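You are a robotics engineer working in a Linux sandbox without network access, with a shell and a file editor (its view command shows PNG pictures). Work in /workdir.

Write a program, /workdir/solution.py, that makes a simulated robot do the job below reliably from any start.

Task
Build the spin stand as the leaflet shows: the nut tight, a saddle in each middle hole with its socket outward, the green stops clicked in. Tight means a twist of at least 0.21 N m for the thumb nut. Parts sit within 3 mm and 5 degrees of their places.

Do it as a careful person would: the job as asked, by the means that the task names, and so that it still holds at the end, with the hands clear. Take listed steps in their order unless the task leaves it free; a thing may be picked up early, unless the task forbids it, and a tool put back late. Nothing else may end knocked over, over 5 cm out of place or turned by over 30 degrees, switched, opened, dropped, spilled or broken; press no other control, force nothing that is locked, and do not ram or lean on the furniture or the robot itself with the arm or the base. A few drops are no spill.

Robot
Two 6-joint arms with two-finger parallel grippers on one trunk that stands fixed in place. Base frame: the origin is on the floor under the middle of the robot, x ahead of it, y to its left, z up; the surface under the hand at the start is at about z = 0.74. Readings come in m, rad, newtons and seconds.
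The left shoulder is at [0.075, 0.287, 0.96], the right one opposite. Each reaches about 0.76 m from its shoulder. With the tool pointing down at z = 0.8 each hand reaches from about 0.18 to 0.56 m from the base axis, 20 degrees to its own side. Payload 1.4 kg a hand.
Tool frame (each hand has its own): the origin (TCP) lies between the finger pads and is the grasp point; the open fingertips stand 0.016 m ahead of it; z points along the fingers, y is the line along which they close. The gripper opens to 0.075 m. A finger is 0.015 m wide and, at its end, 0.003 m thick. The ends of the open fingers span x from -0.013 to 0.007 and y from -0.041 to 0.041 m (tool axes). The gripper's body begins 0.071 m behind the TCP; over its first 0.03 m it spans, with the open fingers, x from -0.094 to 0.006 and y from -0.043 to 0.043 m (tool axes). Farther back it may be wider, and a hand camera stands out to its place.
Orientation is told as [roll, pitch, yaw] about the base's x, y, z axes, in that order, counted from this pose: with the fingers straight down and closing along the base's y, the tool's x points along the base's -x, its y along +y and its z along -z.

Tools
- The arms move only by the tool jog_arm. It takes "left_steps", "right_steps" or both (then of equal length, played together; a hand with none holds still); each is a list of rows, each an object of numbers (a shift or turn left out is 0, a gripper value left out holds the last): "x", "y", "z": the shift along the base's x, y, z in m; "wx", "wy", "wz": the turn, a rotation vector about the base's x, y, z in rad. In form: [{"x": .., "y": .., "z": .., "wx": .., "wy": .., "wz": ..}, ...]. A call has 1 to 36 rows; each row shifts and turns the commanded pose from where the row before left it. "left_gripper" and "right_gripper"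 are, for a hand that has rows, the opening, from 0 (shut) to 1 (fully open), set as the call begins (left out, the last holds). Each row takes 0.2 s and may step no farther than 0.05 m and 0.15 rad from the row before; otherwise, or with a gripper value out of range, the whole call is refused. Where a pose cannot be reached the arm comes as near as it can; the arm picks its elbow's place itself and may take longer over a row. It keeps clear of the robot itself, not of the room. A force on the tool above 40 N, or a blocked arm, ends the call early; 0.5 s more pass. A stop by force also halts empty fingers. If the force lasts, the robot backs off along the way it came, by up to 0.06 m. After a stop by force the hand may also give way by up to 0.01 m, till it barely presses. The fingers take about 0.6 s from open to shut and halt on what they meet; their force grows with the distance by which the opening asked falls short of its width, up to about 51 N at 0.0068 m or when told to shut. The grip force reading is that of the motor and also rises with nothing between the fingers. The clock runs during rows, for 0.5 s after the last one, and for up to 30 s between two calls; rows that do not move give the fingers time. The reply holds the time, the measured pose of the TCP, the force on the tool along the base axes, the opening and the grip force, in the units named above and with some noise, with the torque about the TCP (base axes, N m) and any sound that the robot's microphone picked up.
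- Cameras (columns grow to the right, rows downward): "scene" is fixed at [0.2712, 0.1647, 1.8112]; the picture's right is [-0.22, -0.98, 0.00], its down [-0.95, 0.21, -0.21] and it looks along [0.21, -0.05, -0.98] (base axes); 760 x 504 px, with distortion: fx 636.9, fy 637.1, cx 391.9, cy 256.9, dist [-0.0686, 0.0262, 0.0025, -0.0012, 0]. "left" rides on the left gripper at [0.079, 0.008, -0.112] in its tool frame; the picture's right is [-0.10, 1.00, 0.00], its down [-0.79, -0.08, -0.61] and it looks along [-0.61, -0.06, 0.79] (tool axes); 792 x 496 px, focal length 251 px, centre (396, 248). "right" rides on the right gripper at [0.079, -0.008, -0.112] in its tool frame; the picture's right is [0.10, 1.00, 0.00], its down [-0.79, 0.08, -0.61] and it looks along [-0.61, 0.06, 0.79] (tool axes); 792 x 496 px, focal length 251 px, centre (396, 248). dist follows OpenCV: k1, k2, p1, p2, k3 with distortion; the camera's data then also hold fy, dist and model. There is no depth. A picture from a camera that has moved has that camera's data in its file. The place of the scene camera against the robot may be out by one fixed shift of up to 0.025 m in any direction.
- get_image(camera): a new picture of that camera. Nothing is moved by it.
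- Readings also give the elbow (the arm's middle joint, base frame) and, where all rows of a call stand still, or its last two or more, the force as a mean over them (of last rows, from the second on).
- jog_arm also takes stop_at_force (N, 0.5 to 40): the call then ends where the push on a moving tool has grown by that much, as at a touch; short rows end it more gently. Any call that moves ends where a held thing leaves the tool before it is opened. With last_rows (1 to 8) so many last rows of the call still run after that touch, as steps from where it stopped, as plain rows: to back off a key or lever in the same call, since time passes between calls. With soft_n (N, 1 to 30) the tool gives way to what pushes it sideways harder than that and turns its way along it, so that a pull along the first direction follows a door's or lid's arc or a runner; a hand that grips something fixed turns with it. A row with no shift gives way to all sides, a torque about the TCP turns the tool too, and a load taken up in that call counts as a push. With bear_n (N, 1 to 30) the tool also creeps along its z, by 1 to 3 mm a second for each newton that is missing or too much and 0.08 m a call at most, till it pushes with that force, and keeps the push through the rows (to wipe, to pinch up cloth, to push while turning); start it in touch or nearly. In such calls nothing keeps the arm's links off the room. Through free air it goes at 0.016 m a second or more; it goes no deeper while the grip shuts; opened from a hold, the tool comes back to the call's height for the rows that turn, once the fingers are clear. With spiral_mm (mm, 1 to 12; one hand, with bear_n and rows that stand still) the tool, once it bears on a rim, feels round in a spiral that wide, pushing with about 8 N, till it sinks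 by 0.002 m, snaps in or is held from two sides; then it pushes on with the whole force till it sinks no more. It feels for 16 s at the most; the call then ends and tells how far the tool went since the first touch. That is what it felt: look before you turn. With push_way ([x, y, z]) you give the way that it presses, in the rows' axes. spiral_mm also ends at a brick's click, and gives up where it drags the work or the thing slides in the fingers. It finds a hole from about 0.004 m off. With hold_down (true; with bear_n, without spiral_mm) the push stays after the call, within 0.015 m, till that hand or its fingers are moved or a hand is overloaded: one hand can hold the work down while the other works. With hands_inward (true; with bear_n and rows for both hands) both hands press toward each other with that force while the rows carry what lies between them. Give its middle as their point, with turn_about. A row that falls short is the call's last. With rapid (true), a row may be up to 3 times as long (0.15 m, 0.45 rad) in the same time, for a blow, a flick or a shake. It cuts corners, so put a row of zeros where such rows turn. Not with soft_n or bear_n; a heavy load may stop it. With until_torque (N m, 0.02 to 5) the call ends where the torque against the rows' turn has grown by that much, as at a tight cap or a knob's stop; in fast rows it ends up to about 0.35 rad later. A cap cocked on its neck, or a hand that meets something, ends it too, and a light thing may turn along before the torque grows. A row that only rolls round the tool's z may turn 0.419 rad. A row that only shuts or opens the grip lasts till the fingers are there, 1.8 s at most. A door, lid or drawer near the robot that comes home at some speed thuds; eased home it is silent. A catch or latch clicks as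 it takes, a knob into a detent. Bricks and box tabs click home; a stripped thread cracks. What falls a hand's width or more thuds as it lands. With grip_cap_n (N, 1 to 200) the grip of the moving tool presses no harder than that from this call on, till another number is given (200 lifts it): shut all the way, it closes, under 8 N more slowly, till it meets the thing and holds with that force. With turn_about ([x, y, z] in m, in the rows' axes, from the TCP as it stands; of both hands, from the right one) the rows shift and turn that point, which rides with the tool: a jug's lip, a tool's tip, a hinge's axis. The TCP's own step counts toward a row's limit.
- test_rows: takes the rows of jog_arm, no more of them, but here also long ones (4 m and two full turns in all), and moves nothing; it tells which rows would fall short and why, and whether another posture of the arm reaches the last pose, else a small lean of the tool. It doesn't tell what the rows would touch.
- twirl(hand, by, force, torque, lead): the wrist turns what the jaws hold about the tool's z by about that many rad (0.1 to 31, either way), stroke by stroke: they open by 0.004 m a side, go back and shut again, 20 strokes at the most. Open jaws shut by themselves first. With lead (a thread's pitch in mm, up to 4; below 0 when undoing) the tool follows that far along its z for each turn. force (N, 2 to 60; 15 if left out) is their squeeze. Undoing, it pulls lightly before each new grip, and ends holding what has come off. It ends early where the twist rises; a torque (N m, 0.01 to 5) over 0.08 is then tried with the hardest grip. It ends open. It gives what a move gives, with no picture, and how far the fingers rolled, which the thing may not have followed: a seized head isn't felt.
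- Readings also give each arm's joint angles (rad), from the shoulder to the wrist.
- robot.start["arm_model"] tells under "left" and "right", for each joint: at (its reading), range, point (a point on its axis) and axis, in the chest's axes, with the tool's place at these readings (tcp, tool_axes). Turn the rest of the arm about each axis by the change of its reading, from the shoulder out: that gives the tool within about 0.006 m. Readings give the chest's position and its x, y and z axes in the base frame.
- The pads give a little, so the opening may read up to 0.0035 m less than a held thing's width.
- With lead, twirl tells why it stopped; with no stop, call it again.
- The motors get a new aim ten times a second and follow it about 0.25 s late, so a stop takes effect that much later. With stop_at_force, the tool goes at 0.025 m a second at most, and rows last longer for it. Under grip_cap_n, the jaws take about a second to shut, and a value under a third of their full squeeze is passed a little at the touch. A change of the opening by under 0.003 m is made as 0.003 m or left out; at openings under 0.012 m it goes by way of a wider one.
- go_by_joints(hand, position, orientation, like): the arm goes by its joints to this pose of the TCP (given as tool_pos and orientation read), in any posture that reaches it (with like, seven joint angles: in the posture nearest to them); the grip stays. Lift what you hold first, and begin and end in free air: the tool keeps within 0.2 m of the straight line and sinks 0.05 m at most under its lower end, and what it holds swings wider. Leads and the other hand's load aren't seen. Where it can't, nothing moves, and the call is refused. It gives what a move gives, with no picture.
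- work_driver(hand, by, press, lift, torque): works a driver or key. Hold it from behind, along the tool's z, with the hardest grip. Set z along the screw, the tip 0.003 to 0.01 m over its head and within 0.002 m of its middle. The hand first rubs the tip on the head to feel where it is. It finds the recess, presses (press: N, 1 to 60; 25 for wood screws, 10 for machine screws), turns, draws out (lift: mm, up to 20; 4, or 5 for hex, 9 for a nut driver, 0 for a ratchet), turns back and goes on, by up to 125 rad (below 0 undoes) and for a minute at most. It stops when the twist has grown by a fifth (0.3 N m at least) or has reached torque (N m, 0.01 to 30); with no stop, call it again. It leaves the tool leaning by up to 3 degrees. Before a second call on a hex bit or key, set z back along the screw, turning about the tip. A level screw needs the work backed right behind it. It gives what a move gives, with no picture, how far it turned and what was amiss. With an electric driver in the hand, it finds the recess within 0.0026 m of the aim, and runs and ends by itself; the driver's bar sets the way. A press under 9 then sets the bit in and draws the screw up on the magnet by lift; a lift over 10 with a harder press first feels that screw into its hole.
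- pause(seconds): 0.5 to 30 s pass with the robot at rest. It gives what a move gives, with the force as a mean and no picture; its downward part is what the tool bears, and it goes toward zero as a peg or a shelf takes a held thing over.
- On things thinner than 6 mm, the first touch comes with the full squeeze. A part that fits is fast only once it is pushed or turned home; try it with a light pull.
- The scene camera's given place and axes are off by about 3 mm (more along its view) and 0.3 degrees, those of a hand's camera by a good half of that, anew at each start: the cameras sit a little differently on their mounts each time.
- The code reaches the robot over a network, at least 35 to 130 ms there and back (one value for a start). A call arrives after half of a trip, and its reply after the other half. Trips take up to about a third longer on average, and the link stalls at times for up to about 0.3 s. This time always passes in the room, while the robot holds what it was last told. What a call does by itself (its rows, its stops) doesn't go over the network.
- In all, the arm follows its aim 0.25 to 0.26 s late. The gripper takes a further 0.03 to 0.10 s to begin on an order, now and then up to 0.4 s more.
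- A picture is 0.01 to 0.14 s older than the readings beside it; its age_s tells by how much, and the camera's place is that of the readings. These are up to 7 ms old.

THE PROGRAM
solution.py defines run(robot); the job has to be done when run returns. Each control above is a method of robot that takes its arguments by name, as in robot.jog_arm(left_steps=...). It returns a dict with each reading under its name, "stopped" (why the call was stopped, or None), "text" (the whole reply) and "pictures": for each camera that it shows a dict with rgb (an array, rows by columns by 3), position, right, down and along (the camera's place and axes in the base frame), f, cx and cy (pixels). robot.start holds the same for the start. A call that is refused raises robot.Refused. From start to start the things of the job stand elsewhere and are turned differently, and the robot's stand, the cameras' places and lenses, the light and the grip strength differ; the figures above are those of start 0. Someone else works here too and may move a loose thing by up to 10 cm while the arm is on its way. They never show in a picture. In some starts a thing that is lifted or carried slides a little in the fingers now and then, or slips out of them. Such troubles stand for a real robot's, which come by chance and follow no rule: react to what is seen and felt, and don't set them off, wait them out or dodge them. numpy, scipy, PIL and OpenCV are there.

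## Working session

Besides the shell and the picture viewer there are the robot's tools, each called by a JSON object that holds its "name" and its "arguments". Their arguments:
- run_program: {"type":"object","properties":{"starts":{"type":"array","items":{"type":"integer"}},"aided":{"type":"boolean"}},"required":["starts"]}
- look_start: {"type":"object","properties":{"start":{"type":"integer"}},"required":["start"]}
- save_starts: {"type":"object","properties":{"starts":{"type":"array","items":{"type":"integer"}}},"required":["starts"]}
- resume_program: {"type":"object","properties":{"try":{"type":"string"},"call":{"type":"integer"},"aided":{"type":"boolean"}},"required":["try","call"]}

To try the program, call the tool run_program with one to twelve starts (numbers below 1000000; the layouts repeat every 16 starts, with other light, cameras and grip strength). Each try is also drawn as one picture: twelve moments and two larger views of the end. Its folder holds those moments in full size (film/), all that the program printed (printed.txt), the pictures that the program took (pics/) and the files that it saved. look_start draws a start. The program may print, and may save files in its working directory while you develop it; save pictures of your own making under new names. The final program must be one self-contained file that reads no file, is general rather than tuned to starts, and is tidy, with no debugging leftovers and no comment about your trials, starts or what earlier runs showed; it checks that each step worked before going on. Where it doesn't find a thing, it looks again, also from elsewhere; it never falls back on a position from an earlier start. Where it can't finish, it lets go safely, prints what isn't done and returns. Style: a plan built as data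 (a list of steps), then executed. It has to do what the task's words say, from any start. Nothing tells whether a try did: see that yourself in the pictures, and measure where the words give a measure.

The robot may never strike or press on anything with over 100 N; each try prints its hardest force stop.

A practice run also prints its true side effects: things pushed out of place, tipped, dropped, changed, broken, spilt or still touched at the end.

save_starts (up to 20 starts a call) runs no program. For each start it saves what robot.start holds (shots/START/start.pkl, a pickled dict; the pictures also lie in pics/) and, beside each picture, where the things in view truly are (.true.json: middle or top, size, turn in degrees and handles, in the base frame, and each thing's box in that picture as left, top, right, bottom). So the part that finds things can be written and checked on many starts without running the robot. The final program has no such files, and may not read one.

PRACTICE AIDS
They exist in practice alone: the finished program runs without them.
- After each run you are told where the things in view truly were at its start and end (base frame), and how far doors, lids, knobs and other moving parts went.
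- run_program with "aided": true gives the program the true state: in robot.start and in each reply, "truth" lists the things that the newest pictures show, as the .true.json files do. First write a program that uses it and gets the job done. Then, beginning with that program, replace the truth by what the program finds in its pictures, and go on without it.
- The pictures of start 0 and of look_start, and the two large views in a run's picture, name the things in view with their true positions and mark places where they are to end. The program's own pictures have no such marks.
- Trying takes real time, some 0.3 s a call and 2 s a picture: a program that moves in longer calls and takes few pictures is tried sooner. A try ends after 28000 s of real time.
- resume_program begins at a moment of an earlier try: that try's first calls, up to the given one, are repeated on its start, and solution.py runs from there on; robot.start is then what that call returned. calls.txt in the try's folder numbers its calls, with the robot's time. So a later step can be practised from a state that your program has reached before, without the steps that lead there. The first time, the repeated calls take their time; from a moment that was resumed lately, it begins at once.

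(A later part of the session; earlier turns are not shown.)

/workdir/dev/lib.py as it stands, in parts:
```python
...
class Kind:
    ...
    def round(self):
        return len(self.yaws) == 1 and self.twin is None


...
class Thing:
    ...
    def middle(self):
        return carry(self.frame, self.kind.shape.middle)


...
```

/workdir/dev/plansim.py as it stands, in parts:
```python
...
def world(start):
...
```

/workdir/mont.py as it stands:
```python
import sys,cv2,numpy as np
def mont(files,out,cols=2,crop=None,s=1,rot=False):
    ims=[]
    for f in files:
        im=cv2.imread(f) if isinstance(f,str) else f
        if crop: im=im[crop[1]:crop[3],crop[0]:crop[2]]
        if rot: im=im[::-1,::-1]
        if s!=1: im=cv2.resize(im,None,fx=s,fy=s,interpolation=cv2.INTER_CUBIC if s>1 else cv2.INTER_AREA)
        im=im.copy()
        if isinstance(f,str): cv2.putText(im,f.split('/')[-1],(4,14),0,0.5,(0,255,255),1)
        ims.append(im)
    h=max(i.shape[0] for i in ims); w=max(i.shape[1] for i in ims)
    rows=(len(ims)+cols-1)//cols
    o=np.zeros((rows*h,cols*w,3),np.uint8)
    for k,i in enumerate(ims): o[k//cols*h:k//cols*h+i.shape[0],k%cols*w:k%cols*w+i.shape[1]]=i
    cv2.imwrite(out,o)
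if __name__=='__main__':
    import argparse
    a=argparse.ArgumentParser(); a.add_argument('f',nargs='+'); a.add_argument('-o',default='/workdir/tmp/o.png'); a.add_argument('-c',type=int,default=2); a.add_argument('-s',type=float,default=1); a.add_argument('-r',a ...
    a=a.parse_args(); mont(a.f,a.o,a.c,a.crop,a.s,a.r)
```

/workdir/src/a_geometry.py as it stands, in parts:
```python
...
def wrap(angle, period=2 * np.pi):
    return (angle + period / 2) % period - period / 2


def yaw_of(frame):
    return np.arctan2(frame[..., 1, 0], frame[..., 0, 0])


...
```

```bash
cd /workdir; cat src/k_builder.py dev/harness.py dev/ov.py dev/tr.sh dev/plansim.py dev/det.py
```

```text
# ---------------------------------------------------------------- building

HOVER = 5 * MM
TIGHT = 0.45


class Builder(Observer):
    """The skills that the plan's steps name."""

    tight = False

    def reach(self, move):
        """Comes down round a thing with open fingers."""
        hand, thing = move.hand, move.thing
        grip = inverse(thing.frame) @ move.tool
        top = carry(thing.frame, thing.kind.shape.corners)[:, 2].max()
        hover = np.clip(top + 16 * MM - move.tool[2, 3], 8 * MM, 25 * MM) * Z
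        refit = self.refit_carrier if thing.mounted else self.refit_lying
        self.go(hand, shifted(move.tool, (0.04 if thing.mounted else 0.08) * Z), move.opening)
        over = self.align(hand, lambda view: shifted(refit(hand, view, thing) @ grip, hover), PAD, 1 if thing.mounted else 2)
        hand.glide_to(shifted(over, -hover))

    def take(self, move):
        hand, thing = move.hand, move.thing
        self.reach(move)
        hand.set_opening(0)
        if abs(hand.opening + 1.5 * MM - move.width) > 4 * MM:
            hand.set_opening(move.opening)
            raise Trouble(f"the fingers missed the {thing.kind.name}")
        view = self.look(hand)
        pads = view.tool @ pose(PAD)
        off = step_between(np.eye(4), inverse(pads) @ thing.frame @ inverse(move.held) @ pose(PAD))
        hand.held = nudged(pose(PAD), off * (1, 0, 1, 0, 1, 0)) @ pose(-PAD) @ move.held
        hand.load, hand.width = thing, move.width
        hand.rise(25 * MM)

    def let_go(self, hand, play=7 * MM):
        hand.set_opening(hand.width + play)
        hand.load = None
        hand.rise(25 * MM)

    def lower(self, hand, over, depth):
        """Lowers a held thing from over its hole by a depth. If it bears on a rim, it feels for the hole."""
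        for part in [part for part in np.array([5, 9, 20, 35]) * MM if part < depth - 2 * MM] + [depth]:
            hand.glide_to(shifted(over, -(HOVER + part) * Z), SLOW / 2 if part < 10 * MM else SLOW)
            if (hand.tool - hand.aimed)[2, 3] > 3.8 * MM:
                hand.feel_down()
                return

    def click_in(self, hand, over, depth):
        """Pushes a held thing from over its socket ever harder, then eases off. Tells whether it clicked."""
        rim, home = (shifted(over, -(HOVER + part) * Z) for part in (depth / 2, depth))
        hand.heard = ""
        hand.glide_to(rim, SLOW / 2)
        for force in range(4, 25, 4):
            if "snap" not in hand.heard:
                hand.press(rim, force)
        for force in (4, 0):
            hand.press(home if "snap" in hand.heard else rim, force)
        return "snap" in hand.heard

    def set_down(self, hand, seat, carrier, local, gap):
        """Brings a held thing into its seat, and keeps hold of it."""
        above = (seat.travel + HOVER) * Z

        def goal(view):
            held = inverse(view.tool) @ self.refit_held(hand, view)
            return shifted(self.refit_carrier(hand, view, carrier) @ local, above) @ inverse(held)

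        self.go(hand, shifted(carrier.frame @ local, above + 10 * MM * Z) @ inverse(hand.held), hand.opening)
        for _ in range(3):
            over = self.align(hand, goal, hand.held[:3, 3], 3)
            if seat.clicks:
                seated = self.click_in(hand, over, seat.travel)
            else:
                self.lower(hand, over, seat.travel - gap + 1 * MM)
                seated = self.height_over(hand, carrier, local) < min(gap + 3.5 * MM, seat.travel - 2.5 * MM)
            if seated:
                return
            hand.glide_to(shifted(over, 5 * MM * Z))
        raise Trouble(f"the {hand.load.kind.name} doesn't go into its place")

    def height_over(self, hand, carrier, local):
        view = self.look(hand)
        return (self.refit_held(hand, view) - self.refit_carrier(hand, view, carrier) @ local)[2, 3]

    def put_down(self, hand, spots, costs):
        """Lays the held thing on the best of some free spots of the table."""
        self.refit_held(hand, self.look(hand))
        index, gap = self.world.choose_seat(hand, spots, 10 * MM, costs)
        self.go(hand, shifted(spots[index], 30 * MM * Z) @ inverse(hand.held), hand.opening)
        over = self.align(hand, lambda view: shifted(spots[index], 10 * MM * Z) @ inverse(hand.held), PAD, 1)
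        hand.glide_to(shifted(over, (gap - 11 * MM) * Z))
        hand.load.frame, hand.load.detours = spots[index], hand.load.detours + 3
        self.let_go(hand)

    def lay_aside(self, move):
        self.take(move)
        self.put_down(move.hand, *move.spots)

    def make_room(self):
        """Lays aside the small parts that would be hard to take from under the rotor."""
        for seat in () if self.world.rotor else (SADDLE_SEAT, PEG_SEAT):
            for move in iter(lambda: self.world.early_move(seat), None):
                self.lay_aside(move)

    def free_hands(self):
        """Lets go of whatever the hands hold, and parks them."""
        for hand in sorted(self.hands, key=lambda hand: hand.busy):
            if hand.lost_load:
                self.world.things.remove(hand.load)
                hand.load = None
            if hand.load:
                self.put_down(hand, *self.world.spots(hand.load, hand.load.kind.poses[-1]))
            elif self.world.things and not hand.parked:
                hand.set_opening(hand.opening + 10 * MM)
                hand.rise(25 * MM)
            hand.busy = False
            self.park(hand)

    def turn_rotor(self, angle):
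        move = next(self.world.rotor_grips(self.hands, angle), None)
        if move is None:
            raise Trouble("no grip to turn the rotor by")
        hand = move.hand
        self.reach(move)
        hand.set_opening(0 if move.thing.kind is HUB else move.width + 2 * MM)
        hand.follow(hand.joints_for(self.world.spin(np.linspace(0, angle, 30)) @ hand.aimed), 0.4)
        self.world.turn_rotor(angle)
        hand.set_opening(move.opening)
        hand.rise(25 * MM)
        self.refit_carrier(hand, self.look(hand), move.thing)

    def fetch(self, seat):
        """Gets a part for a seat into a hand, and gives that hand."""
        for _ in range(8):
            move = self.world.next_move(seat)
            if move.turn:
                self.turn_rotor(move.turn)
            elif move.spots:
                self.lay_aside(move)
            else:
                self.take(move)
                return move.hand
        raise Trouble(f"no good grip on the {seat.kind.name}")

    def mount(self, seat):
        hand = self.fetch(seat)
        thing, free = hand.load, self.world.free_seats(seat)
        index, gap = self.world.choose_seat(hand, self.world.seat_frames(seat), seat.travel)
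        carrier, local = free[index]
        self.set_down(hand, seat, carrier, local, gap)
        thing.frame, thing.mounted = carrier.frame @ local, True
        self.let_go(hand, 18 * MM if seat.clicks else 7 * MM)
        self.check_seated(hand, thing)

    def fill(self, seat):
        while self.world.free_seats(seat):
            self.mount(seat)

    def check_seated(self, hand, thing):
        view = self.look(hand)
        self.fit_mounted([view], thing, self.in_front(hand, view, thing))

    def tighten(self):
        """Screws the nut down stroke by stroke, while the other hand keeps the rotor from turning."""
        if self.tight:
            return
        hub, nut = self.world.all(HUB)[0], self.world.all(NUT)[0]
        holder, hand, arc = self.world.plan_screwing()
        self.reach(holder)
        holder.hand.set_opening(holder.width + 3 * MM)
        holder.hand.busy = True
        middle = arc[len(arc) // 2]
        self.go(hand, shifted(middle, 0.04 * Z), SCREWING_OPENING)
        over = self.align(hand, lambda view: shifted(middle, self.refit_carrier(hand, view, hub)[:3, 3] - hub.place + 0.02 * Z), PAD, 2)
        hand.glide_to(shifted(over, -0.02 * Z))
        arc, lift, seated = shifted(arc, (hand.aimed - middle)[:3, 3]), 0.0, False
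        for _ in range(1000 // len(arc)):
            joints = hand.joints_for(shifted(arc, lift * Z))
            back = joints[length(joints - hand.aim).argmin()::-1]
            hand.play(np.vstack([hand.aim, paced(hand.side, [hand.aim, *back], 1.0)]), SCREWING_OPENING)
            lift += 0.4 * (arc[0] - hand.tool)[2, 3]
            hand.set_opening(0)
            if not seated:
                seated = hand.play(paced(hand.side, joints, 0.6), until_torque=0.3)
            elif self.pull_tight(hand, joints):
                break
            else:
                seated = False
        else:
            raise Trouble("the nut doesn't come tight")
        hand.set_opening(SCREWING_OPENING)
        hand.rise(30 * MM)
        nut.frame, self.tight = hub.frame @ raised(64), True
        self.check_seated(hand, nut)
        self.park(hand)
        holder.hand.busy = False
        holder.hand.set_opening(holder.opening)
        holder.hand.rise(25 * MM)
        self.refit_carrier(holder.hand, self.look(holder.hand), holder.thing)

    def pull_tight(self, hand, joints):
        """Turns on in small steps till the twist, read at rest, is enough."""
        for aim in joints[1:]:
            hand.play([aim] * 2)
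            if hand.twist > TIGHT:
                return True
        return False

    def inspect(self):
        self.survey()
        for seat in SEATS:
            if self.world.free_seats(seat):
                raise Trouble(f"a {seat.kind.name} is not in its place")


# ---------------------------------------------------------------- the job

# A step that is done already does nothing, so after any trouble the plan is begun anew.
PLAN = [
    ("freeing the hands", Builder.free_hands),
    ("looking over the table", Builder.survey),
    ("making room for the rotor", Builder.make_room),
    ("the lower bearing ring", Builder.fill, LOWER_RING_SEAT),
    ("the ball cage", Builder.fill, CAGE_SEAT),
    ("the upper bearing ring", Builder.fill, UPPER_RING_SEAT),
    ("the red hub", Builder.fill, HUB_SEAT),
    ("the silver arm", Builder.fill, SILVER_SEAT),
    ("the black arm", Builder.fill, BLACK_SEAT),
    ("the clamp disc", Builder.fill, DISC_SEAT),
    ("the thumb nut", Builder.fill, NUT_SEAT),
    ("tightening the thumb nut", Builder.tighten),
    ("the saddles", Builder.fill, SADDLE_SEAT),
    ("the green stops", Builder.fill, PEG_SEAT),
    ("the last look", Builder.inspect),
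]
TRIES = 6


def run(robot):
    carry_out(Builder(robot), PLAN)


def carry_out(builder, plan):
    """Goes through the plan till it is done, or has failed TRIES times with no further part mounted."""
    failures, reached = collections.Counter(), 0
    while max(failures.values(), default=0) < TRIES:
        try:
            for index, (name, skill, *arguments) in enumerate(plan):
                reached = max(reached, index)
                skill(builder, *arguments)
            print("The spin stand is built.")
            return
        except Exception as trouble:
            print(f"Trouble with {name}: {trouble}")
            failures[len(builder.world.rotor)] += 1
        builder.free_hands()
    print("Not done:", ", ".join(step[0] for step in plan[reached:]))
"""Development only: runs lib with tracing, checkpoints and resuming."""
import os,sys; sys.path.insert(0,'/workdir/dev')
from rec import *
import lib,traceback,functools,io,json
from lib import *
np.set_printoptions(precision=1,suppress=True,linewidth=200,floatmode='fixed')
KINDS={k.name:k for k in (BASE,JIG,LEAFLET)+PARTS}
class P(pickle.Pickler):
    def persistent_id(s,o):
        if isinstance(o,Kind): return ('k',o.name)
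        if isinstance(o,Rec): return ('r',)
class U(pickle.Unpickler):
    robot=None
    def persistent_load(s,p): return KINDS[p[1]] if p[0]=='k' else s.robot
def save(B,name):
    for h in B.hands: h.reply=strip(h.reply)
    with open(name,'wb') as f: P(f).dump(B)
def load(name,robot=None):
    u=U(open(name,'rb')); u.robot=robot; return u.load()
G={'depth':0,'rec':None,'out':None,'pics':0}
def say(*a):
    if G['out']: print(f"{G['rec'].n:4d}"+' '*G['depth'],*a,file=G['out'],flush=True)
def describe(T):
    z=T[:3,2]; y=T[:3,1]; yaw=np.arctan2(-y[0],y[1]); h=np.array([np.cos(yaw),np.sin(yaw),0])
    return f'{(T[:3,3]-TABLE*Z)*1e3} y{yaw/DEG:.0f} l{np.arctan2(z@h,-z[2])/DEG:.0f} r{np.arcsin(y[2])/DEG:.0f}'
def st(s): return f'{s[:3]*1e3}mm {s[3:]/DEG}deg'
def brief(a):
    if isinstance(a,Hand): return a.side
    if isinstance(a,Thing): return f'{a.kind.name}@{((a.place-TABLE*Z)*1e3).round().astype(int)}'
    if isinstance(a,Seat): return a.kind.name
    if isinstance(a,Move): return f'[{a.hand.side} {brief(a.thing)} {describe(a.tool)} open{a.opening*1e3:.0f} turn{a.turn/DEG:.0f} c{a.cost:.1f}]' if a.hand else '[none]'
    if isinstance(a,np.ndarray): return describe(a) if a.shape==(4,4) else st(a) if a.shape==(6,) else str(a*1e3) if a.shape==(3,) else f'arr{a.shape}'
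    if isinstance(a,(float,np.floating)): return f'{a:.4g}'
    if isinstance(a,(bool,np.bool_,int,str)): return str(a)
    return '.'
def trace(cls,name,result=True):
    f=getattr(cls,name)
    @functools.wraps(f)
    def g(s,*a,**k):
        say(name,*[brief(x) for x in a]); G['depth']+=1
        try:
            r=f(s,*a,**k)
            if result and r is not None: say('->',brief(r))
            return r
        except Trouble as e: say('TROUBLE',e); raise
        finally: G['depth']-=1
    setattr(cls,name,g)
def install():
    names={id(k.shape):k.name for k in KINDS.values()}
    f0=lib.fit_shape
    def fit(views,shape,frame,doubt,others=()):
        r=f0(views,shape,frame,doubt,others)
        if len(views)>1 and sys._getframe(2).f_code.co_name=='review': say(f'  fit review {names[id(shape)]} q{r.quality:.2f} n{r.points} d{st(step_between(frame,r.frame))}')
        if len(views)==1 and hasattr(views[0],'call') and id(shape) in names and not G.get('quiet'):
            who=sys._getframe(1).f_code.co_name
            say(f'  fit {who} {names[id(shape)]} q{r.quality:.2f} n{r.points} d{st(step_between(frame,r.frame))}')
            G['rec'].note(kind=names[id(shape)],call=views[0].call,start=frame,frame=r.frame,quality=r.quality,who=who,doubt=doubt)
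        return r
    lib.fit_shape=fit
    l0=Observer.look
    def look(s,hand):
        v=l0(s,hand); v.call=G['rec'].n
        say(f'look {hand.side} hits {v.hits}/{len(v.marks)} sd{np.sqrt(np.trace(v.doubt[:3,:3]))*1e3:.2f} tool {describe(v.tool)} vs model {(v.tool-hand.tool)[:3,3]*1e3}')
        G['rec'].note(view=v.call,pose=v.pose,tool=v.tool,tone=v.table_tone,opening=hand.opening,held=hand.held if hand.load else None,load=hand.load.kind.name if hand.load else None,
                      things=[(t.kind.name,t.frame,t.mounted) for t in s.world.things if t is not hand.load],side=hand.side)
        return v
    Observer.look=look
    p0=Hand.play
    def play(s,aims,opening=None,**k):
        try: return p0(s,aims,opening,**k)
        finally:
            say(f'  {sys._getframe(2).f_code.co_name}.{sys._getframe(1).f_code.co_name} {s.side[0]} rows{len(aims)} trail{(s.tool-s.aimed)[:3,3]*1e3} F{s.force} Tz{s.reply[s.side+"_torque"][2]:.2f} open{s.opening*1e3:.1f}',
                *[f'{k}={v}' for k,v in s.reply.items() if k in('stopped','heard') and v])
    Hand.play=play
    for cls in (Observer,Builder):
        for n,f in list(vars(cls).items()):
            if callable(f) and not n.startswith('_') and n not in QUIET: trace(cls,n)
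    s0=lib.search
    def search(views,kind,count,others):
        r=s0(views,kind,count,others); say('search',kind.name,count,*[f'{brief(Thing(kind,f.frame))} q{f.quality:.2f}' for f in r]); return r
    lib.search=search
QUIET=('fill','fit_mounted','look','in_front','fit_held','refit_held','refit_carrier','refit_lying','park','scene','add_things')
def begin(robot,resume=None):
    rec=Rec(robot); G['rec']=rec; G['out']=open('trace.txt','w'); install()
    if resume: B=load(f'/workdir/runs/{resume[0]}/state_{resume[1]}.pkl',rec); rec.n=B.call
    else: B=Builder(rec)
    return B
def checkpoint(B,name):
    B.call=G['rec'].n; save(B,f'state_{name}.pkl'); say(f'=== state {name} at call {B.call} cpu {time.process_time():.0f}')
class Enough(BaseException): pass
def drive(B,first=0,last=99,troubles=99):
    """The plan with checkpoints; the first round begins at step first."""
    S={'first':first,'n':0}
    m0=Builder.mount
    def mount(s,seat): m0(s,seat); checkpoint(s,f'm{len(s.world.rotor)}')
    Builder.mount=mount
    def wrap_step(i,name,skill):
        def f(b,*a):
            if i<S['first']: return
            S['first']=0
            if i>last: raise Enough
            n=G['rec'].n; say('=== step',i,name)
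            try: getattr(b,skill.__name__)(*a)
            except Exception as e:
                if not isinstance(e,Trouble): say('ERROR',traceback.format_exc()[-900:])
                S['n']+=1; checkpoint(b,f't{S["n"]}')
                if S['n']>=troubles: print('stop at trouble',e); raise Enough
                raise
            if G['rec'].n>n and skill.__name__ in ('survey','make_room','tighten'): checkpoint(b,f'{skill.__name__}{S["n"]}')
        return f
    try: carry_out(B,[(name,wrap_step(i,name,skill),*a) for i,(name,skill,*a) in enumerate(PLAN)])
    except Enough: pass
def guarded(B,f):
    try: f()
    except Exception: say(traceback.format_exc()[-700:] if not isinstance(sys.exc_info()[1],Trouble) else ''); print(traceback.format_exc()[-200:]); checkpoint(B,'error')
"""ov.py run call[:nth] ... : overlays of the fits made in those pictures"""
from tools import *
from rec import *
import argparse
KINDS={k.name:k for k in (BASE,JIG,LEAFLET)+PARTS}
def views(run):
    L=read_log(run); V={}; F={}
    for e in L:
        if e[1]=='get_image': V[e[0]]=e
    N={e[2]['view']:e[2] for e in L if e[1]=='note' and 'view' in e[2]}
    for e in L:
        if e[1]=='note' and 'kind' in e[2]: F.setdefault(e[2]['call'],[]).append(e[2])
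    return V,N,F
def getview(run,V,N,c):
    n=N[c]; v=View(picture(run,V[c]),n['side']); v.pose=n['pose']; v.tool=n['tool']; v.table_tone=n['tone']; v.gripper=gripper_shape(n['opening']); return v
if __name__=='__main__':
    a=argparse.ArgumentParser(); a.add_argument('run'); a.add_argument('calls',nargs='+'); a.add_argument('-c',type=int,default=3); a.add_argument('-s',type=int,default=380); a.add_argument('-p',type=int,default=14); a.add_argument('-n',action='store_true'); a=a.parse_args()
    V,N,F=views(a.run); ims=[]
    for c in a.calls:
        c,*k=c.split(':'); c=int(c); v=getview(a.run,V,N,c)
        if k==['f']: im=cv2.resize(v.rgb[::-1,::-1,::-1],None,fx=a.s/792,fy=a.s/792,interpolation=cv2.INTER_AREA)
        elif k==['c']: im=cv2.resize((255*(v.rgb[::-1,::-1,::-1][90:330,276:516]/255.)**0.7).astype(np.uint8),(a.s,a.s),interpolation=cv2.INTER_CUBIC)
        else:
            f=F[c][int(k[0]) if k else -1]; S=KINDS[f['kind']].shape
            im=overlay(v,[(S,f['frame'])],size=a.s,pad=a.p,others=[(v.gripper,v.tool)] if not a.n else [(Shape([box(None,(-1,1),(-50,50),(-50,50))]),v.pose@pose((0,0,.01),turn(Y*np.pi/2)))],gam=0.7)
        im=np.ascontiguousarray(im); cv2.putText(im,str(c),(3,14),0,0.5,(0,255,255),1); ims.append(im)
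    mont(ims,'/workdir/tmp/o.png',a.c)
#!/bin/bash
# tr.sh RUN : the outline of a trace
awk '/=== state t/{print;next} /=== state/{next} /TROUBLE/{if($0!=lt && substr($0,1,4)!=ln)print substr($0,1,170); ln=substr($0,1,4); next} / take \[|turn_rotor -?[0-9]|put_down|feel_down|stopped=|heard=|ERROR|Error|survey$|tighten$/{sub(/  +/," ");print substr($0,1,150)} /height_over/{h=1} h&&/ -> /{if($NF>0.003||$NF<-0.003)print "       height",$NF; h=0}' /workdir/runs/$1/trace.txt
from tools import *
class FakeHand(Hand):
    def __init__(s,side,eye):
        s.side=side; s.outward=1 if side=='left' else -1; s.errors=ArmErrors(side,eye); s.load=s.held=s.width=None; s.busy=False; s.opening=0.075
        s.aim=s.joints=s.errors.joints(pose((0.2,0.5*s.outward,0.98),tool_axes(0.6*s.outward)))
KN={'yellow saddle':SADDLE,'green stop peg':PEG,**{k.name:k for k in PARTS}}
def world(start):
    st=pickle.load(open(f'/workdir/shots/{start%16}/start.pkl','rb'))
    H=[FakeHand(h,inverse(read_tool(st,h))@View(st['pictures'][h]).told) for h in ('left','right')]
    W=World(H); T=truth(start)
    disc=[t for t in T if t['name']=='clamp disc'][0]['centre']
    b=np.array([disc[0]-0.095, disc[1]+0.195,TABLE])
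    W.things=[Thing(BASE,pose(b)),Thing(JIG,pose(b)),Thing(LEAFLET,pose(b+(0.25,0,0)))]
    W.table=box(None,(200,850),(-520,600),(0,2000))
    for t in T:
        k=KN[t['name']]; F=flat_pose((0,0,0),t['yaw']*DEG)
        if k is PEG: F=F@k.poses[0]
        if k in (SILVER_ARM,BLACK_ARM): F=F@pose(axes=turn(Y*0))
        F[:3,3]+=np.array(t['centre'])-carry(F,k.shape.middle); W.things.append(Thing(k,F))
    return W
def describe(T):
    z=T[:3,2]; head=T[:3,0]; y=T[:3,1]; yaw=np.arctan2(-y[0],y[1]); h=np.array([np.cos(yaw),np.sin(yaw),0])
    return f'y{yaw/DEG:.0f} l{np.arctan2(z@h,-z[2])/DEG:.0f} r{np.arcsin(y[2])/DEG:.0f}'
SEATS=[LOWER_RING_SEAT,CAGE_SEAT,UPPER_RING_SEAT,HUB_SEAT,SILVER_SEAT,BLACK_SEAT,DISC_SEAT,NUT_SEAT]+[SADDLE_SEAT]*4+[PEG_SEAT]*4
if __name__=='__main__':
  for start in map(int,sys.argv[1:]):
    W=world(start); out=[]; T0=time.process_time()
    for seat in (SADDLE_SEAT,PEG_SEAT):
        while (m:=W.early_move(seat)):
            h,t=m.hand,m.thing; spots,costs=m.spots; h.load,h.held,h.width=t,m.held,m.width
            i,gap=W.choose_seat(h,spots,10*MM,costs); h.load=None; old=t.middle; t.frame=spots[i]; t.detours+=3
            out.append(f'EARLY {t.kind.name.split()[0]} {old[:2].round(2)}>{t.middle[:2].round(2)} {h.side[0]} c{m.cost:.1f} [{describe(m.tool)}]')
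    for seat in SEATS:
        for attempt in range(8):
            try: m=W.next_move(seat)
            except Trouble: m=None; break
            h,t=m.hand,m.thing
            if m.turn:
                out.append(f'T{m.turn/DEG:.0f}'+('' if next(W.rotor_grips(W.hands,m.turn),None) else '!!')); W.turn_rotor(m.turn)
            elif m.spots:
                spots,costs=m.spots; h.load,h.held,h.width=t,m.held,m.width
                i,gap=W.choose_seat(h,spots,10*MM,costs); h.load=None; old=t.middle; t.frame=spots[i]; t.detours+=3
                out.append(f'ASIDE {t.kind.name.split()[0]} {old[:2].round(2)}>{t.middle[:2].round(2)} {h.side[0]} c{m.cost:.1f} [{describe(m.tool)}]')
            else: break
        frames=np.array([c.frame@p for c,p in W.free_seats(seat)])
        if m is None or m.turn or m.spots:
            t=W.all(seat.kind,False)[0]; out.append(f'{seat.kind.name}: NONE {t.place.round(3)}'); t.frame=frames[0]; t.mounted=True; continue
        h.load,h.held,h.width=t,m.held,m.width
        i,gap=W.choose_seat(h,frames,seat.travel); h.load=None; t.frame=frames[i]; t.mounted=True
        if m.cost>4.5: out.append(f'{seat.kind.name.split()[0]} {h.side[0]} c{m.cost:.1f} [{describe(m.tool)}]->[{describe(frames[i]@inverse(m.held))}]'+(f' gap{gap*1e3:.1f}' if gap else ''))
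        if seat is NUT_SEAT:
            a,b,c=W.plan_screwing(); out.append(f'screw{len(c)*4}')
    print(start,W.axis[:2].round(2),f'{time.process_time()-T0:.0f}s',' | '.join(out),flush=True)
from tools import *
from rec import *
def mask(view,shape,tool):
    for solid in shape.solids:
        cv2.fillConvexPoly(view.hidden,cv2.convexHull(np.clip(view.pixels(carry(tool,solid.corners)),-3000,3000).astype(np.int32)),1)
    view.hidden=cv2.dilate(view.hidden,np.ones((7,7),np.uint8))
def survey(run):
    L=read_log(run); st=L[0][3]
    err={h:ArmErrors(h,inverse(read_tool(st,h))@View(picture(run,L[0],h)).told) for h in ['left','right']}
    P=[e for e in L if e[1]=='get_image'][:11]
    V=[View(picture(run,e),None if e[2]['camera']=='scene' else e[2]['camera']) for e in P]
    M=SpeckleMap(V[0]); G=gripper_shape(0.075)
    for v in V[1:]: mask(v,G,v.told@inverse(err[v.side].eye)); M.place(v,err[v.side])
    M.refine(V,err); return V,M,err
NAMES={'saddle':'yellow saddle','green stop':'green stop peg'}
def report(found,start):
    T=truth(start)
    for k,fits in found:
        s=f'{k.name:13}'
        for f in fits:
            c=carry(f.frame,k.shape.middle); C=[t for t in T if t['name']==NAMES.get(k.name,k.name)]
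            if C:
                t=min(C,key=lambda t:length(t['centre']-c)); yaw=np.arctan2(f.frame[1,2],f.frame[0,2]) if k is PEG else yaw_of(f.frame)
                s+=f" q{f.quality:.2f} d{((c-t['centre'])*1e3).round().astype(int)} y{wrap(yaw-t['yaw']*DEG)/DEG:.0f}"
            else: s+=f' q{f.quality:.2f} {f.frame[:3,3].round(4)} y{yaw_of(f.frame)/DEG:.1f}'
        print(s+(' MISSING' if len(fits)<k.count else ''))
if __name__=='__main__':
    for run in sys.argv[1:]:
        V,M,err=survey(run); others=[]; found=[]; t0=time.process_time()
        for k in (BASE,JIG,LEAFLET)+PARTS:
            f=[find_jig(V,others[0][1])] if k is JIG else search(V,k,k.count,others); others+=[(k.shape,x.frame) for x in f]; found.append((k,f)); print(round(time.process_time()-t0,1),end=' ')
        print(); report(found,int(run.split('start')[1]))
```

```bash
cd /workdir; cat dev/rec.py dev/tools.py dev/ed.py; ls runs | tr '\n' ' '; ls shots/3 shots/3/pics
```

```text
"""Development only: logs every call and its reply (pictures are saved by the tool itself)."""
import os; os.environ['OMP_NUM_THREADS']='1'; os.environ['OPENBLAS_NUM_THREADS']='1'
import pickle,time,copy
def strip(r):
    r=dict(r)
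    if r.get('pictures'): r['pictures']={k:{a:b for a,b in c.items() if a!='rgb'} for k,c in r['pictures'].items()}
    return r
class Rec:
    def __init__(s,robot):
        s.r=robot; s.start=robot.start; s.Refused=robot.Refused; s.n=0; s.f=open('log.pkl','wb'); s.put('start',{},robot.start)
    def put(s,*a): pickle.dump((s.n,a[0],a[1],strip(a[2])),s.f); s.f.flush()
    def note(s,**kw): s.put('note',kw,{})
    def __getattr__(s,n):
        if n.startswith('_'): raise AttributeError(n)
        def f(**kw):
            s.n+=1; r=getattr(s.r,n)(**kw); s.put(n,kw,r); return r
        return f
    def __reduce__(s): return (type(None),())
def read_log(run):
    import glob
    out=[]; f=open(f'/workdir/runs/{run}/log.pkl','rb')
    while True:
        try: out.append(pickle.load(f))
        except (EOFError,pickle.UnpicklingError): break
    files=sorted(glob.glob(f'/workdir/runs/{run}/pics/*.png'),key=lambda p:int(os.path.basename(p).split('_')[0]))
    for cam in ('scene','left','right'):
        F=[p for p in files if p.endswith(cam+'.png')]; C=[e[3]['pictures'][cam] for e in out if cam in (e[3].get('pictures') or {})]
        for p,c in zip(F[len(F)-len(C):],C): c['file']=p
    return out
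def picture(run,entry,cam=None):
    import cv2
    n,name,kw,r=entry; cam=cam or kw['camera']; c=dict(r['pictures'][cam]); c['rgb']=cv2.imread(c['file'])[...,::-1].copy(); return c
import os; os.environ['OMP_NUM_THREADS']='1'; os.environ['OPENBLAS_NUM_THREADS']='1'
import sys,time,pickle,json; sys.path.insert(0,'/workdir/dev'); sys.path.insert(0,'/workdir')
from lib import *
from mont import mont
np.set_printoptions(precision=4,suppress=True,linewidth=200)
def overlay(view,items,zoom=4,pad=12,others=(),found=False,size=None,gam=0.8):
    """items: (shape,frame). Returns an upright zoomed crop with the outlines."""
    L=[Outline(view,s,f,[o for o in items if o[0] is not s]+list(others),1.5) for s,f in items]
    P=np.vstack([view.pixels(carry(f,s.corners)) for s,f in items])
    lo=np.clip(P.min(0)-pad,0,view.size-8).astype(int); hi=np.clip(P.max(0)+pad,lo+8,view.size).astype(int)
    if size: zoom=size/max(hi-lo)
    im=(255*(view.rgb[lo[1]:hi[1],lo[0]:hi[0],::-1]/255.)**gam).astype(np.uint8)
    im=cv2.resize(im,None,fx=zoom,fy=zoom,interpolation=cv2.INTER_CUBIC)
    for l in L:
        for p,r in zip(l.pixels,l.rim):
            q=((p-lo+0.5)*zoom-0.5).round().astype(int)
            if 0<=q[0]<im.shape[1] and 0<=q[1]<im.shape[0]: im[q[1]:q[1]+1+(zoom>5),q[0]:q[0]+1+(zoom>5)]=(255,0,255) if r else (255,255,0)
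    return im[::-1,::-1].copy() if view.side else im
def load004(run):
    log=pickle.load(open(f'/workdir/runs/{run}/log.pkl','rb')); st=log[0][2]
    err={h:ArmErrors(h,inverse(read_tool(st,h))@View(st['pictures'][h]).told) for h in ['left','right']}
    V=[View(r['pictures'][kw['camera']],None if kw['camera']=='scene' else kw['camera']) for n,kw,r in log if n=='get_image']
    M=SpeckleMap(V[0])
    for v in V[1:]: M.place(v,err[v.side])
    V=[V[0]]+[v for v in V[1:] if v.side and v.hits]
    M.refine(V,err)
    return V,M,err
def truth(start): return json.load(open(f'/workdir/shots/{start%16}/pics/000_scene.true.json'))['things']
def sub(f,a,b,n=1):
    f='/workdir/src/'+f if '/' not in f else f
    s=open(f).read(); assert a in s,(f,a); open(f,'w').write(s.replace(a,b,n))
def between(f,a,b,new):
    f='/workdir/src/'+f if '/' not in f else f
    s=open(f).read(); i=s.index(a); j=s.index(b,i+1) if b else len(s); open(f,'w').write(s[:i]+new+s[j:])
002_start2 003_start0 004_start0 004_start1 004_start12 004_start2 005_start2 006_start2 007_start1 007_start2 008_start0 009_start8 010_start8 011_start8 012_start11 012_start8 013_start11 014_start11 015_start11 016_start11 017_start11 018_start11 019_start11 020_start11 021_start0 022_start11 023_start11 024_start11 025_start0 025_start10 025_start3 025_start4 shots/3:
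pics
start.pkl

shots/3/pics:
000_left.json
000_left.png
000_left.true.json
000_right.json
000_right.png
000_right.true.json
000_scene.json
000_scene.png
000_scene.true.json
```

View /workdir/start0/pics/000_scene.png

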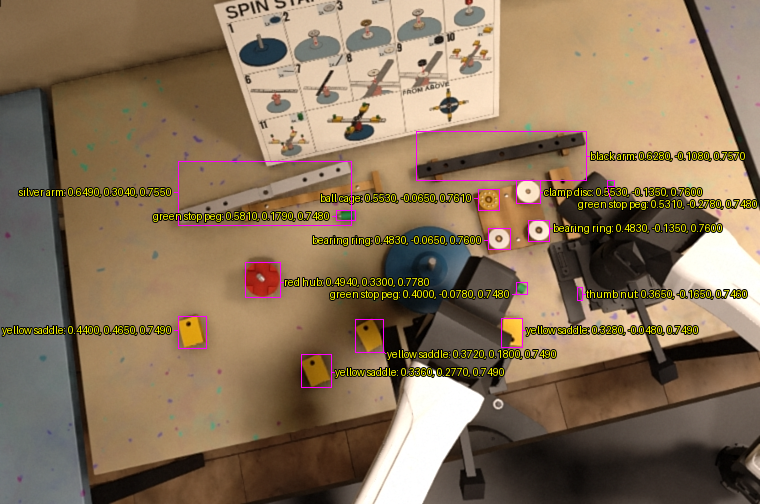

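```bash
cd /workdir/dev; cat > /tmp/a.py <<'E'
from plansim import *
for s in range(16):
    W=world(s); b=W.axis; o=f'{s:2} base {b[:2].round(3)}'
    for k in (SILVER_ARM,BLACK_ARM):
        t=W.all(k)[0]; o+=f' | {k.name[:3]} {((t.middle-b)*1e3).round().astype(int)} yaw{wrap(yaw_of(t.frame)-np.pi/2,np.pi)/DEG:.0f} abs{t.middle[:2].round(2)}'
    print(o)
E
PYTHONPATH=. python3 /tmp/a.py; grep -n "" /workdir/runs/025_start10/trace.txt | grep -i "search\|TROUBLE\| take \[" | cut -c1-200 | head -50
```

```text
44:  25   search base 1 base@[457  67   0] q0.54
45:  25   search leaflet 1 leaflet@[730  96   2] q0.49
46:  25  search red hub 1 red hub@[315 216   0] q0.70
47:  25  search silver arm 1 silver arm@[658 271   8] q0.53
48:  25  search black arm 1 black arm@[ 622 -242   11] q0.86
49:  25  search saddle 4 saddle@[554 321   0] q0.88 saddle@[419 243   0] q0.86 saddle@[556 462   0] q0.83 saddle@[507 221   0] q0.79
50:  25  search green stop 4 green stop@[ 416 -114    8] q0.77 green stop@[ 350 -220    8] q0.79 green stop@[365 -68   8] q0.73 green stop@[ 435 -303    8] q0.58
51:  25  search clamp disc 1 clamp disc@[ 552 -128   19] q0.72
52:  25  search bearing ring 2 bearing ring@[ 482 -129   18] q0.64 bearing ring@[482 -58  18] q0.64
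53:  25  search ball cage 1 ball cage@[552 -58  18] q0.70
54:  25  search thumb nut 1 thumb nut@[420 -54   0] q0.71
61:  25   take [right bearing ring@[482 -58  18] [479.8 -55.5  31.7] y130 l-16 r0 open48 turn0 c0.7]
134:  57   take [right ball cage@[552 -58  18] [548.8 -54.9  31.5] y140 l-24 r-0 open48 turn0 c1.1]
205:  89   take [right bearing ring@[ 482 -129   18] [ 480.0 -126.0   31.7] y130 l-16 r0 open48 turn0 c0.8]
292: 128   take [left red hub@[315 216   0] [315.4 215.9  58.7] y66 l4 r0 open68 turn0 c0.1]
380: 164   take [left silver arm@[658 271   8] [647.9 307.9  27.0] y101 l0 r-21 open34 turn0 c1.4]
390: 168      TROUBLE the silver arm is not where it was
391: 168     TROUBLE the silver arm is not where it was
392: 168    TROUBLE the silver arm is not where it was
393: 168   TROUBLE the silver arm is not where it was
394: 168  TROUBLE the silver arm is not where it was
459: 194  search silver arm 1 silver arm@[683 239   0] q0.66
471: 194    take [left silver arm@[683 239   0] [684.2 205.4  18.6] y-57 l44 r8 open34 turn0 c7.4]
488: 203     TROUBLE the fingers missed the silver arm
489: 203    TROUBLE the fingers missed the silver arm
490: 203   TROUBLE the fingers missed the silver arm
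491: 203  TROUBLE the fingers missed the silver arm
568: 229    take [left silver arm@[702 243   1] [692.1 285.0  18.4] y-57 l48 r8 open34 turn0 c10.4]
588: 240     TROUBLE the fingers missed the silver arm
589: 240    TROUBLE the fingers missed the silver arm
590: 240   TROUBLE the fingers missed the silver arm
591: 240  TROUBLE the fingers missed the silver arm
667: 266   take [left silver arm@[708 241   9] [698.2 279.3  25.1] y98 l-0 r-27 open34 turn0 c3.4]
680: 272      TROUBLE the silver arm is not where it was
681: 272     TROUBLE the silver arm is not where it was
682: 272    TROUBLE the silver arm is not where it was
683: 272   TROUBLE the silver arm is not where it was
684: 272  TROUBLE the silver arm is not where it was
749: 298  search silver arm 1 silver arm@[721 242   0] q0.64
761: 298    take [left silver arm@[721 242   0] [709.4 295.3  19.1] y-48 l48 r8 open44 turn0 c13.8]
781: 309     TROUBLE the fingers missed the silver arm
782: 309    TROUBLE the fingers missed the silver arm
783: 309   TROUBLE the fingers missed the silver arm
784: 309  TROUBLE the fingers missed the silver armTraceback (most recent call last):
  File "/tmp/a.py", line 1, in <module>
    from plansim import *
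  File "/workdir/dev/plansim.py", line 1, in <module>
    from tools import *
  File "/workdir/dev/tools.py", line 3, in <module>
    from lib import *
  File "/workdir/dev/lib.py", line 12, in <module>
    import cv2
ModuleNotFoundError: No module named 'cv2'
```

```bash
cd /workdir; python3 - <<'E'
import cv2
from mont import mont
ims=[]
for s in (5,7,13,14):
    im=cv2.imread(f'shots/{s}/pics/000_scene.png'); ims.append(im[40:330])
mont(ims,'tmp/o.png',2)
E
```

```text
(no output)
```

View /workdir/tmp/o.png

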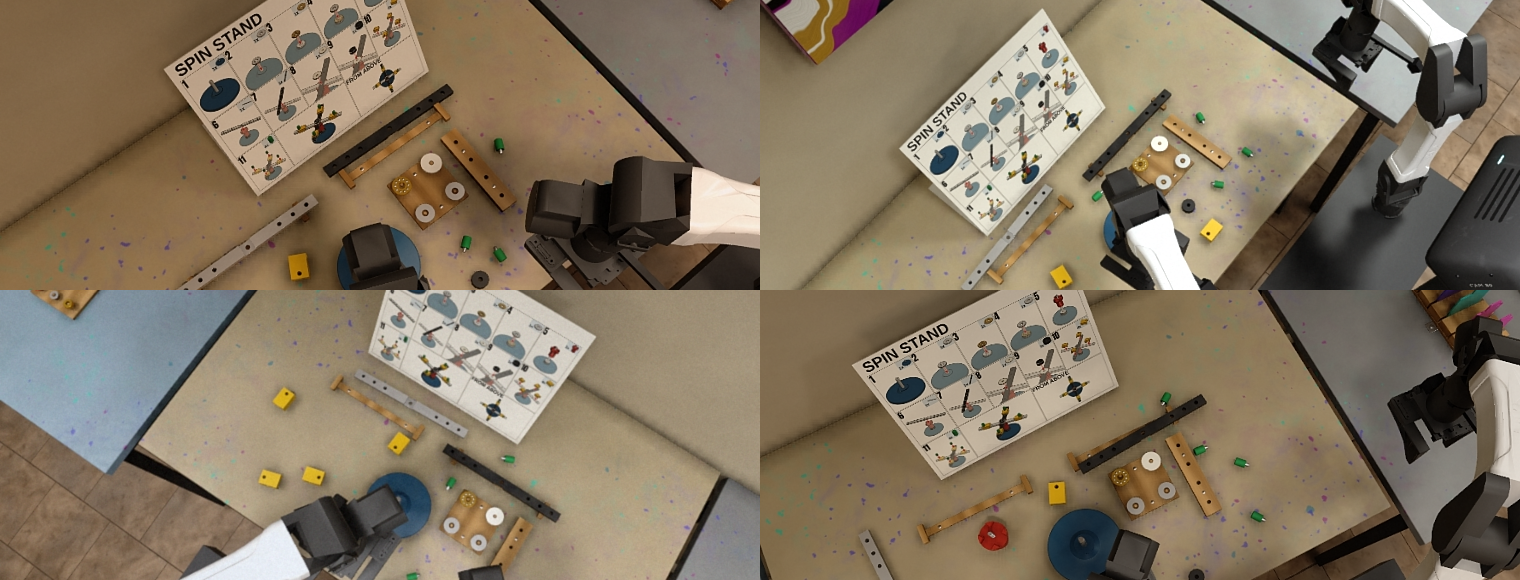

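```bash
cd /workdir/dev; cp /tmp/a.py a_.py; python3 a_.py; rm a_.py; grep -o '"name": "[^"]*"' ../shots/5/pics/000_scene.true.json | sort | uniq -c | head -20
```

```text
 0 base [0.458 0.06 ] | sil [191 244  15] yaw6 abs[0.65 0.3 ] | bla [ 170 -168   17] yaw0 abs[ 0.63 -0.11]
 1 base [0.458 0.16 ] | sil [179 205  17] yaw0 abs[0.64 0.36] | bla [ 170 -168   17] yaw0 abs[ 0.63 -0.01]
 2 base [0.458 0.16 ] | sil [170 168  17] yaw0 abs[0.63 0.33] | bla [ 187 -286   12] yaw-5 abs[ 0.64 -0.13]
 3 base [0.458 0.06 ] | sil [167 196  17] yaw3 abs[0.62 0.26] | bla [  43 -324    5] yaw79 abs[ 0.5  -0.26]
 4 base [0.458 0.11 ] | sil [170 168  17] yaw0 abs[0.63 0.28] | bla [ 170 -168   17] yaw0 abs[ 0.63 -0.06]
 5 base [0.508 0.11 ] | sil [170 168  17] yaw0 abs[0.68 0.28] | bla [ 203 -179    5] yaw-1 abs[ 0.71 -0.07]
 6 base [0.458 0.11 ] | sil [170 168  17] yaw0 abs[0.63 0.28] | bla [ 170 -168   17] yaw0 abs[ 0.63 -0.06]
 7 base [0.458 0.06 ] | sil [213 199   5] yaw5 abs[0.67 0.26] | bla [ 170 -168   17] yaw0 abs[ 0.63 -0.11]
 8 base [0.458 0.01 ] | sil [170 168  17] yaw0 abs[0.63 0.18] | bla [ 170 -168   17] yaw0 abs[ 0.63 -0.16]
 9 base [0.508 0.11 ] | sil [170 168  17] yaw0 abs[0.68 0.28] | bla [ 169 -244   16] yaw-4 abs[ 0.68 -0.13]
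10 base [0.458 0.06 ] | sil [201 202  13] yaw10 abs[0.66 0.26] | bla [ 164 -308   16] yaw-5 abs[ 0.62 -0.25]
11 base [ 0.458 -0.04 ] | sil [164 196  17] yaw5 abs[0.62 0.16] | bla [ 170 -168   17] yaw0 abs[ 0.63 -0.21]
12 base [0.508 0.01 ] | sil [170 168  17] yaw0 abs[0.68 0.18] | bla [ 170 -168   17] yaw0 abs[ 0.68 -0.16]
13 base [0.458 0.16 ] | sil [222 108   5] yaw2 abs[0.68 0.27] | bla [ 170 -168   17] yaw0 abs[ 0.63 -0.01]
14 base [0.458 0.06 ] | sil [ 79 380   5] yaw-85 abs[0.54 0.44] | bla [ 157 -208   17] yaw4 abs[ 0.62 -0.15]
15 base [0.458 0.06 ] | sil [170 168  17] yaw0 abs[0.63 0.23] | bla [ 170 -168   17] yaw0 abs[ 0.63 -0.11]
      1 "name": "ball cage"
      2 "name": "bearing ring"
      1 "name": "black arm"
      1 "name": "clamp disc"
      4 "name": "green stop peg"
      1 "name": "red hub"
      1 "name": "silver arm"
      1 "name": "thumb nut"
      4 "name": "yellow saddle"
```

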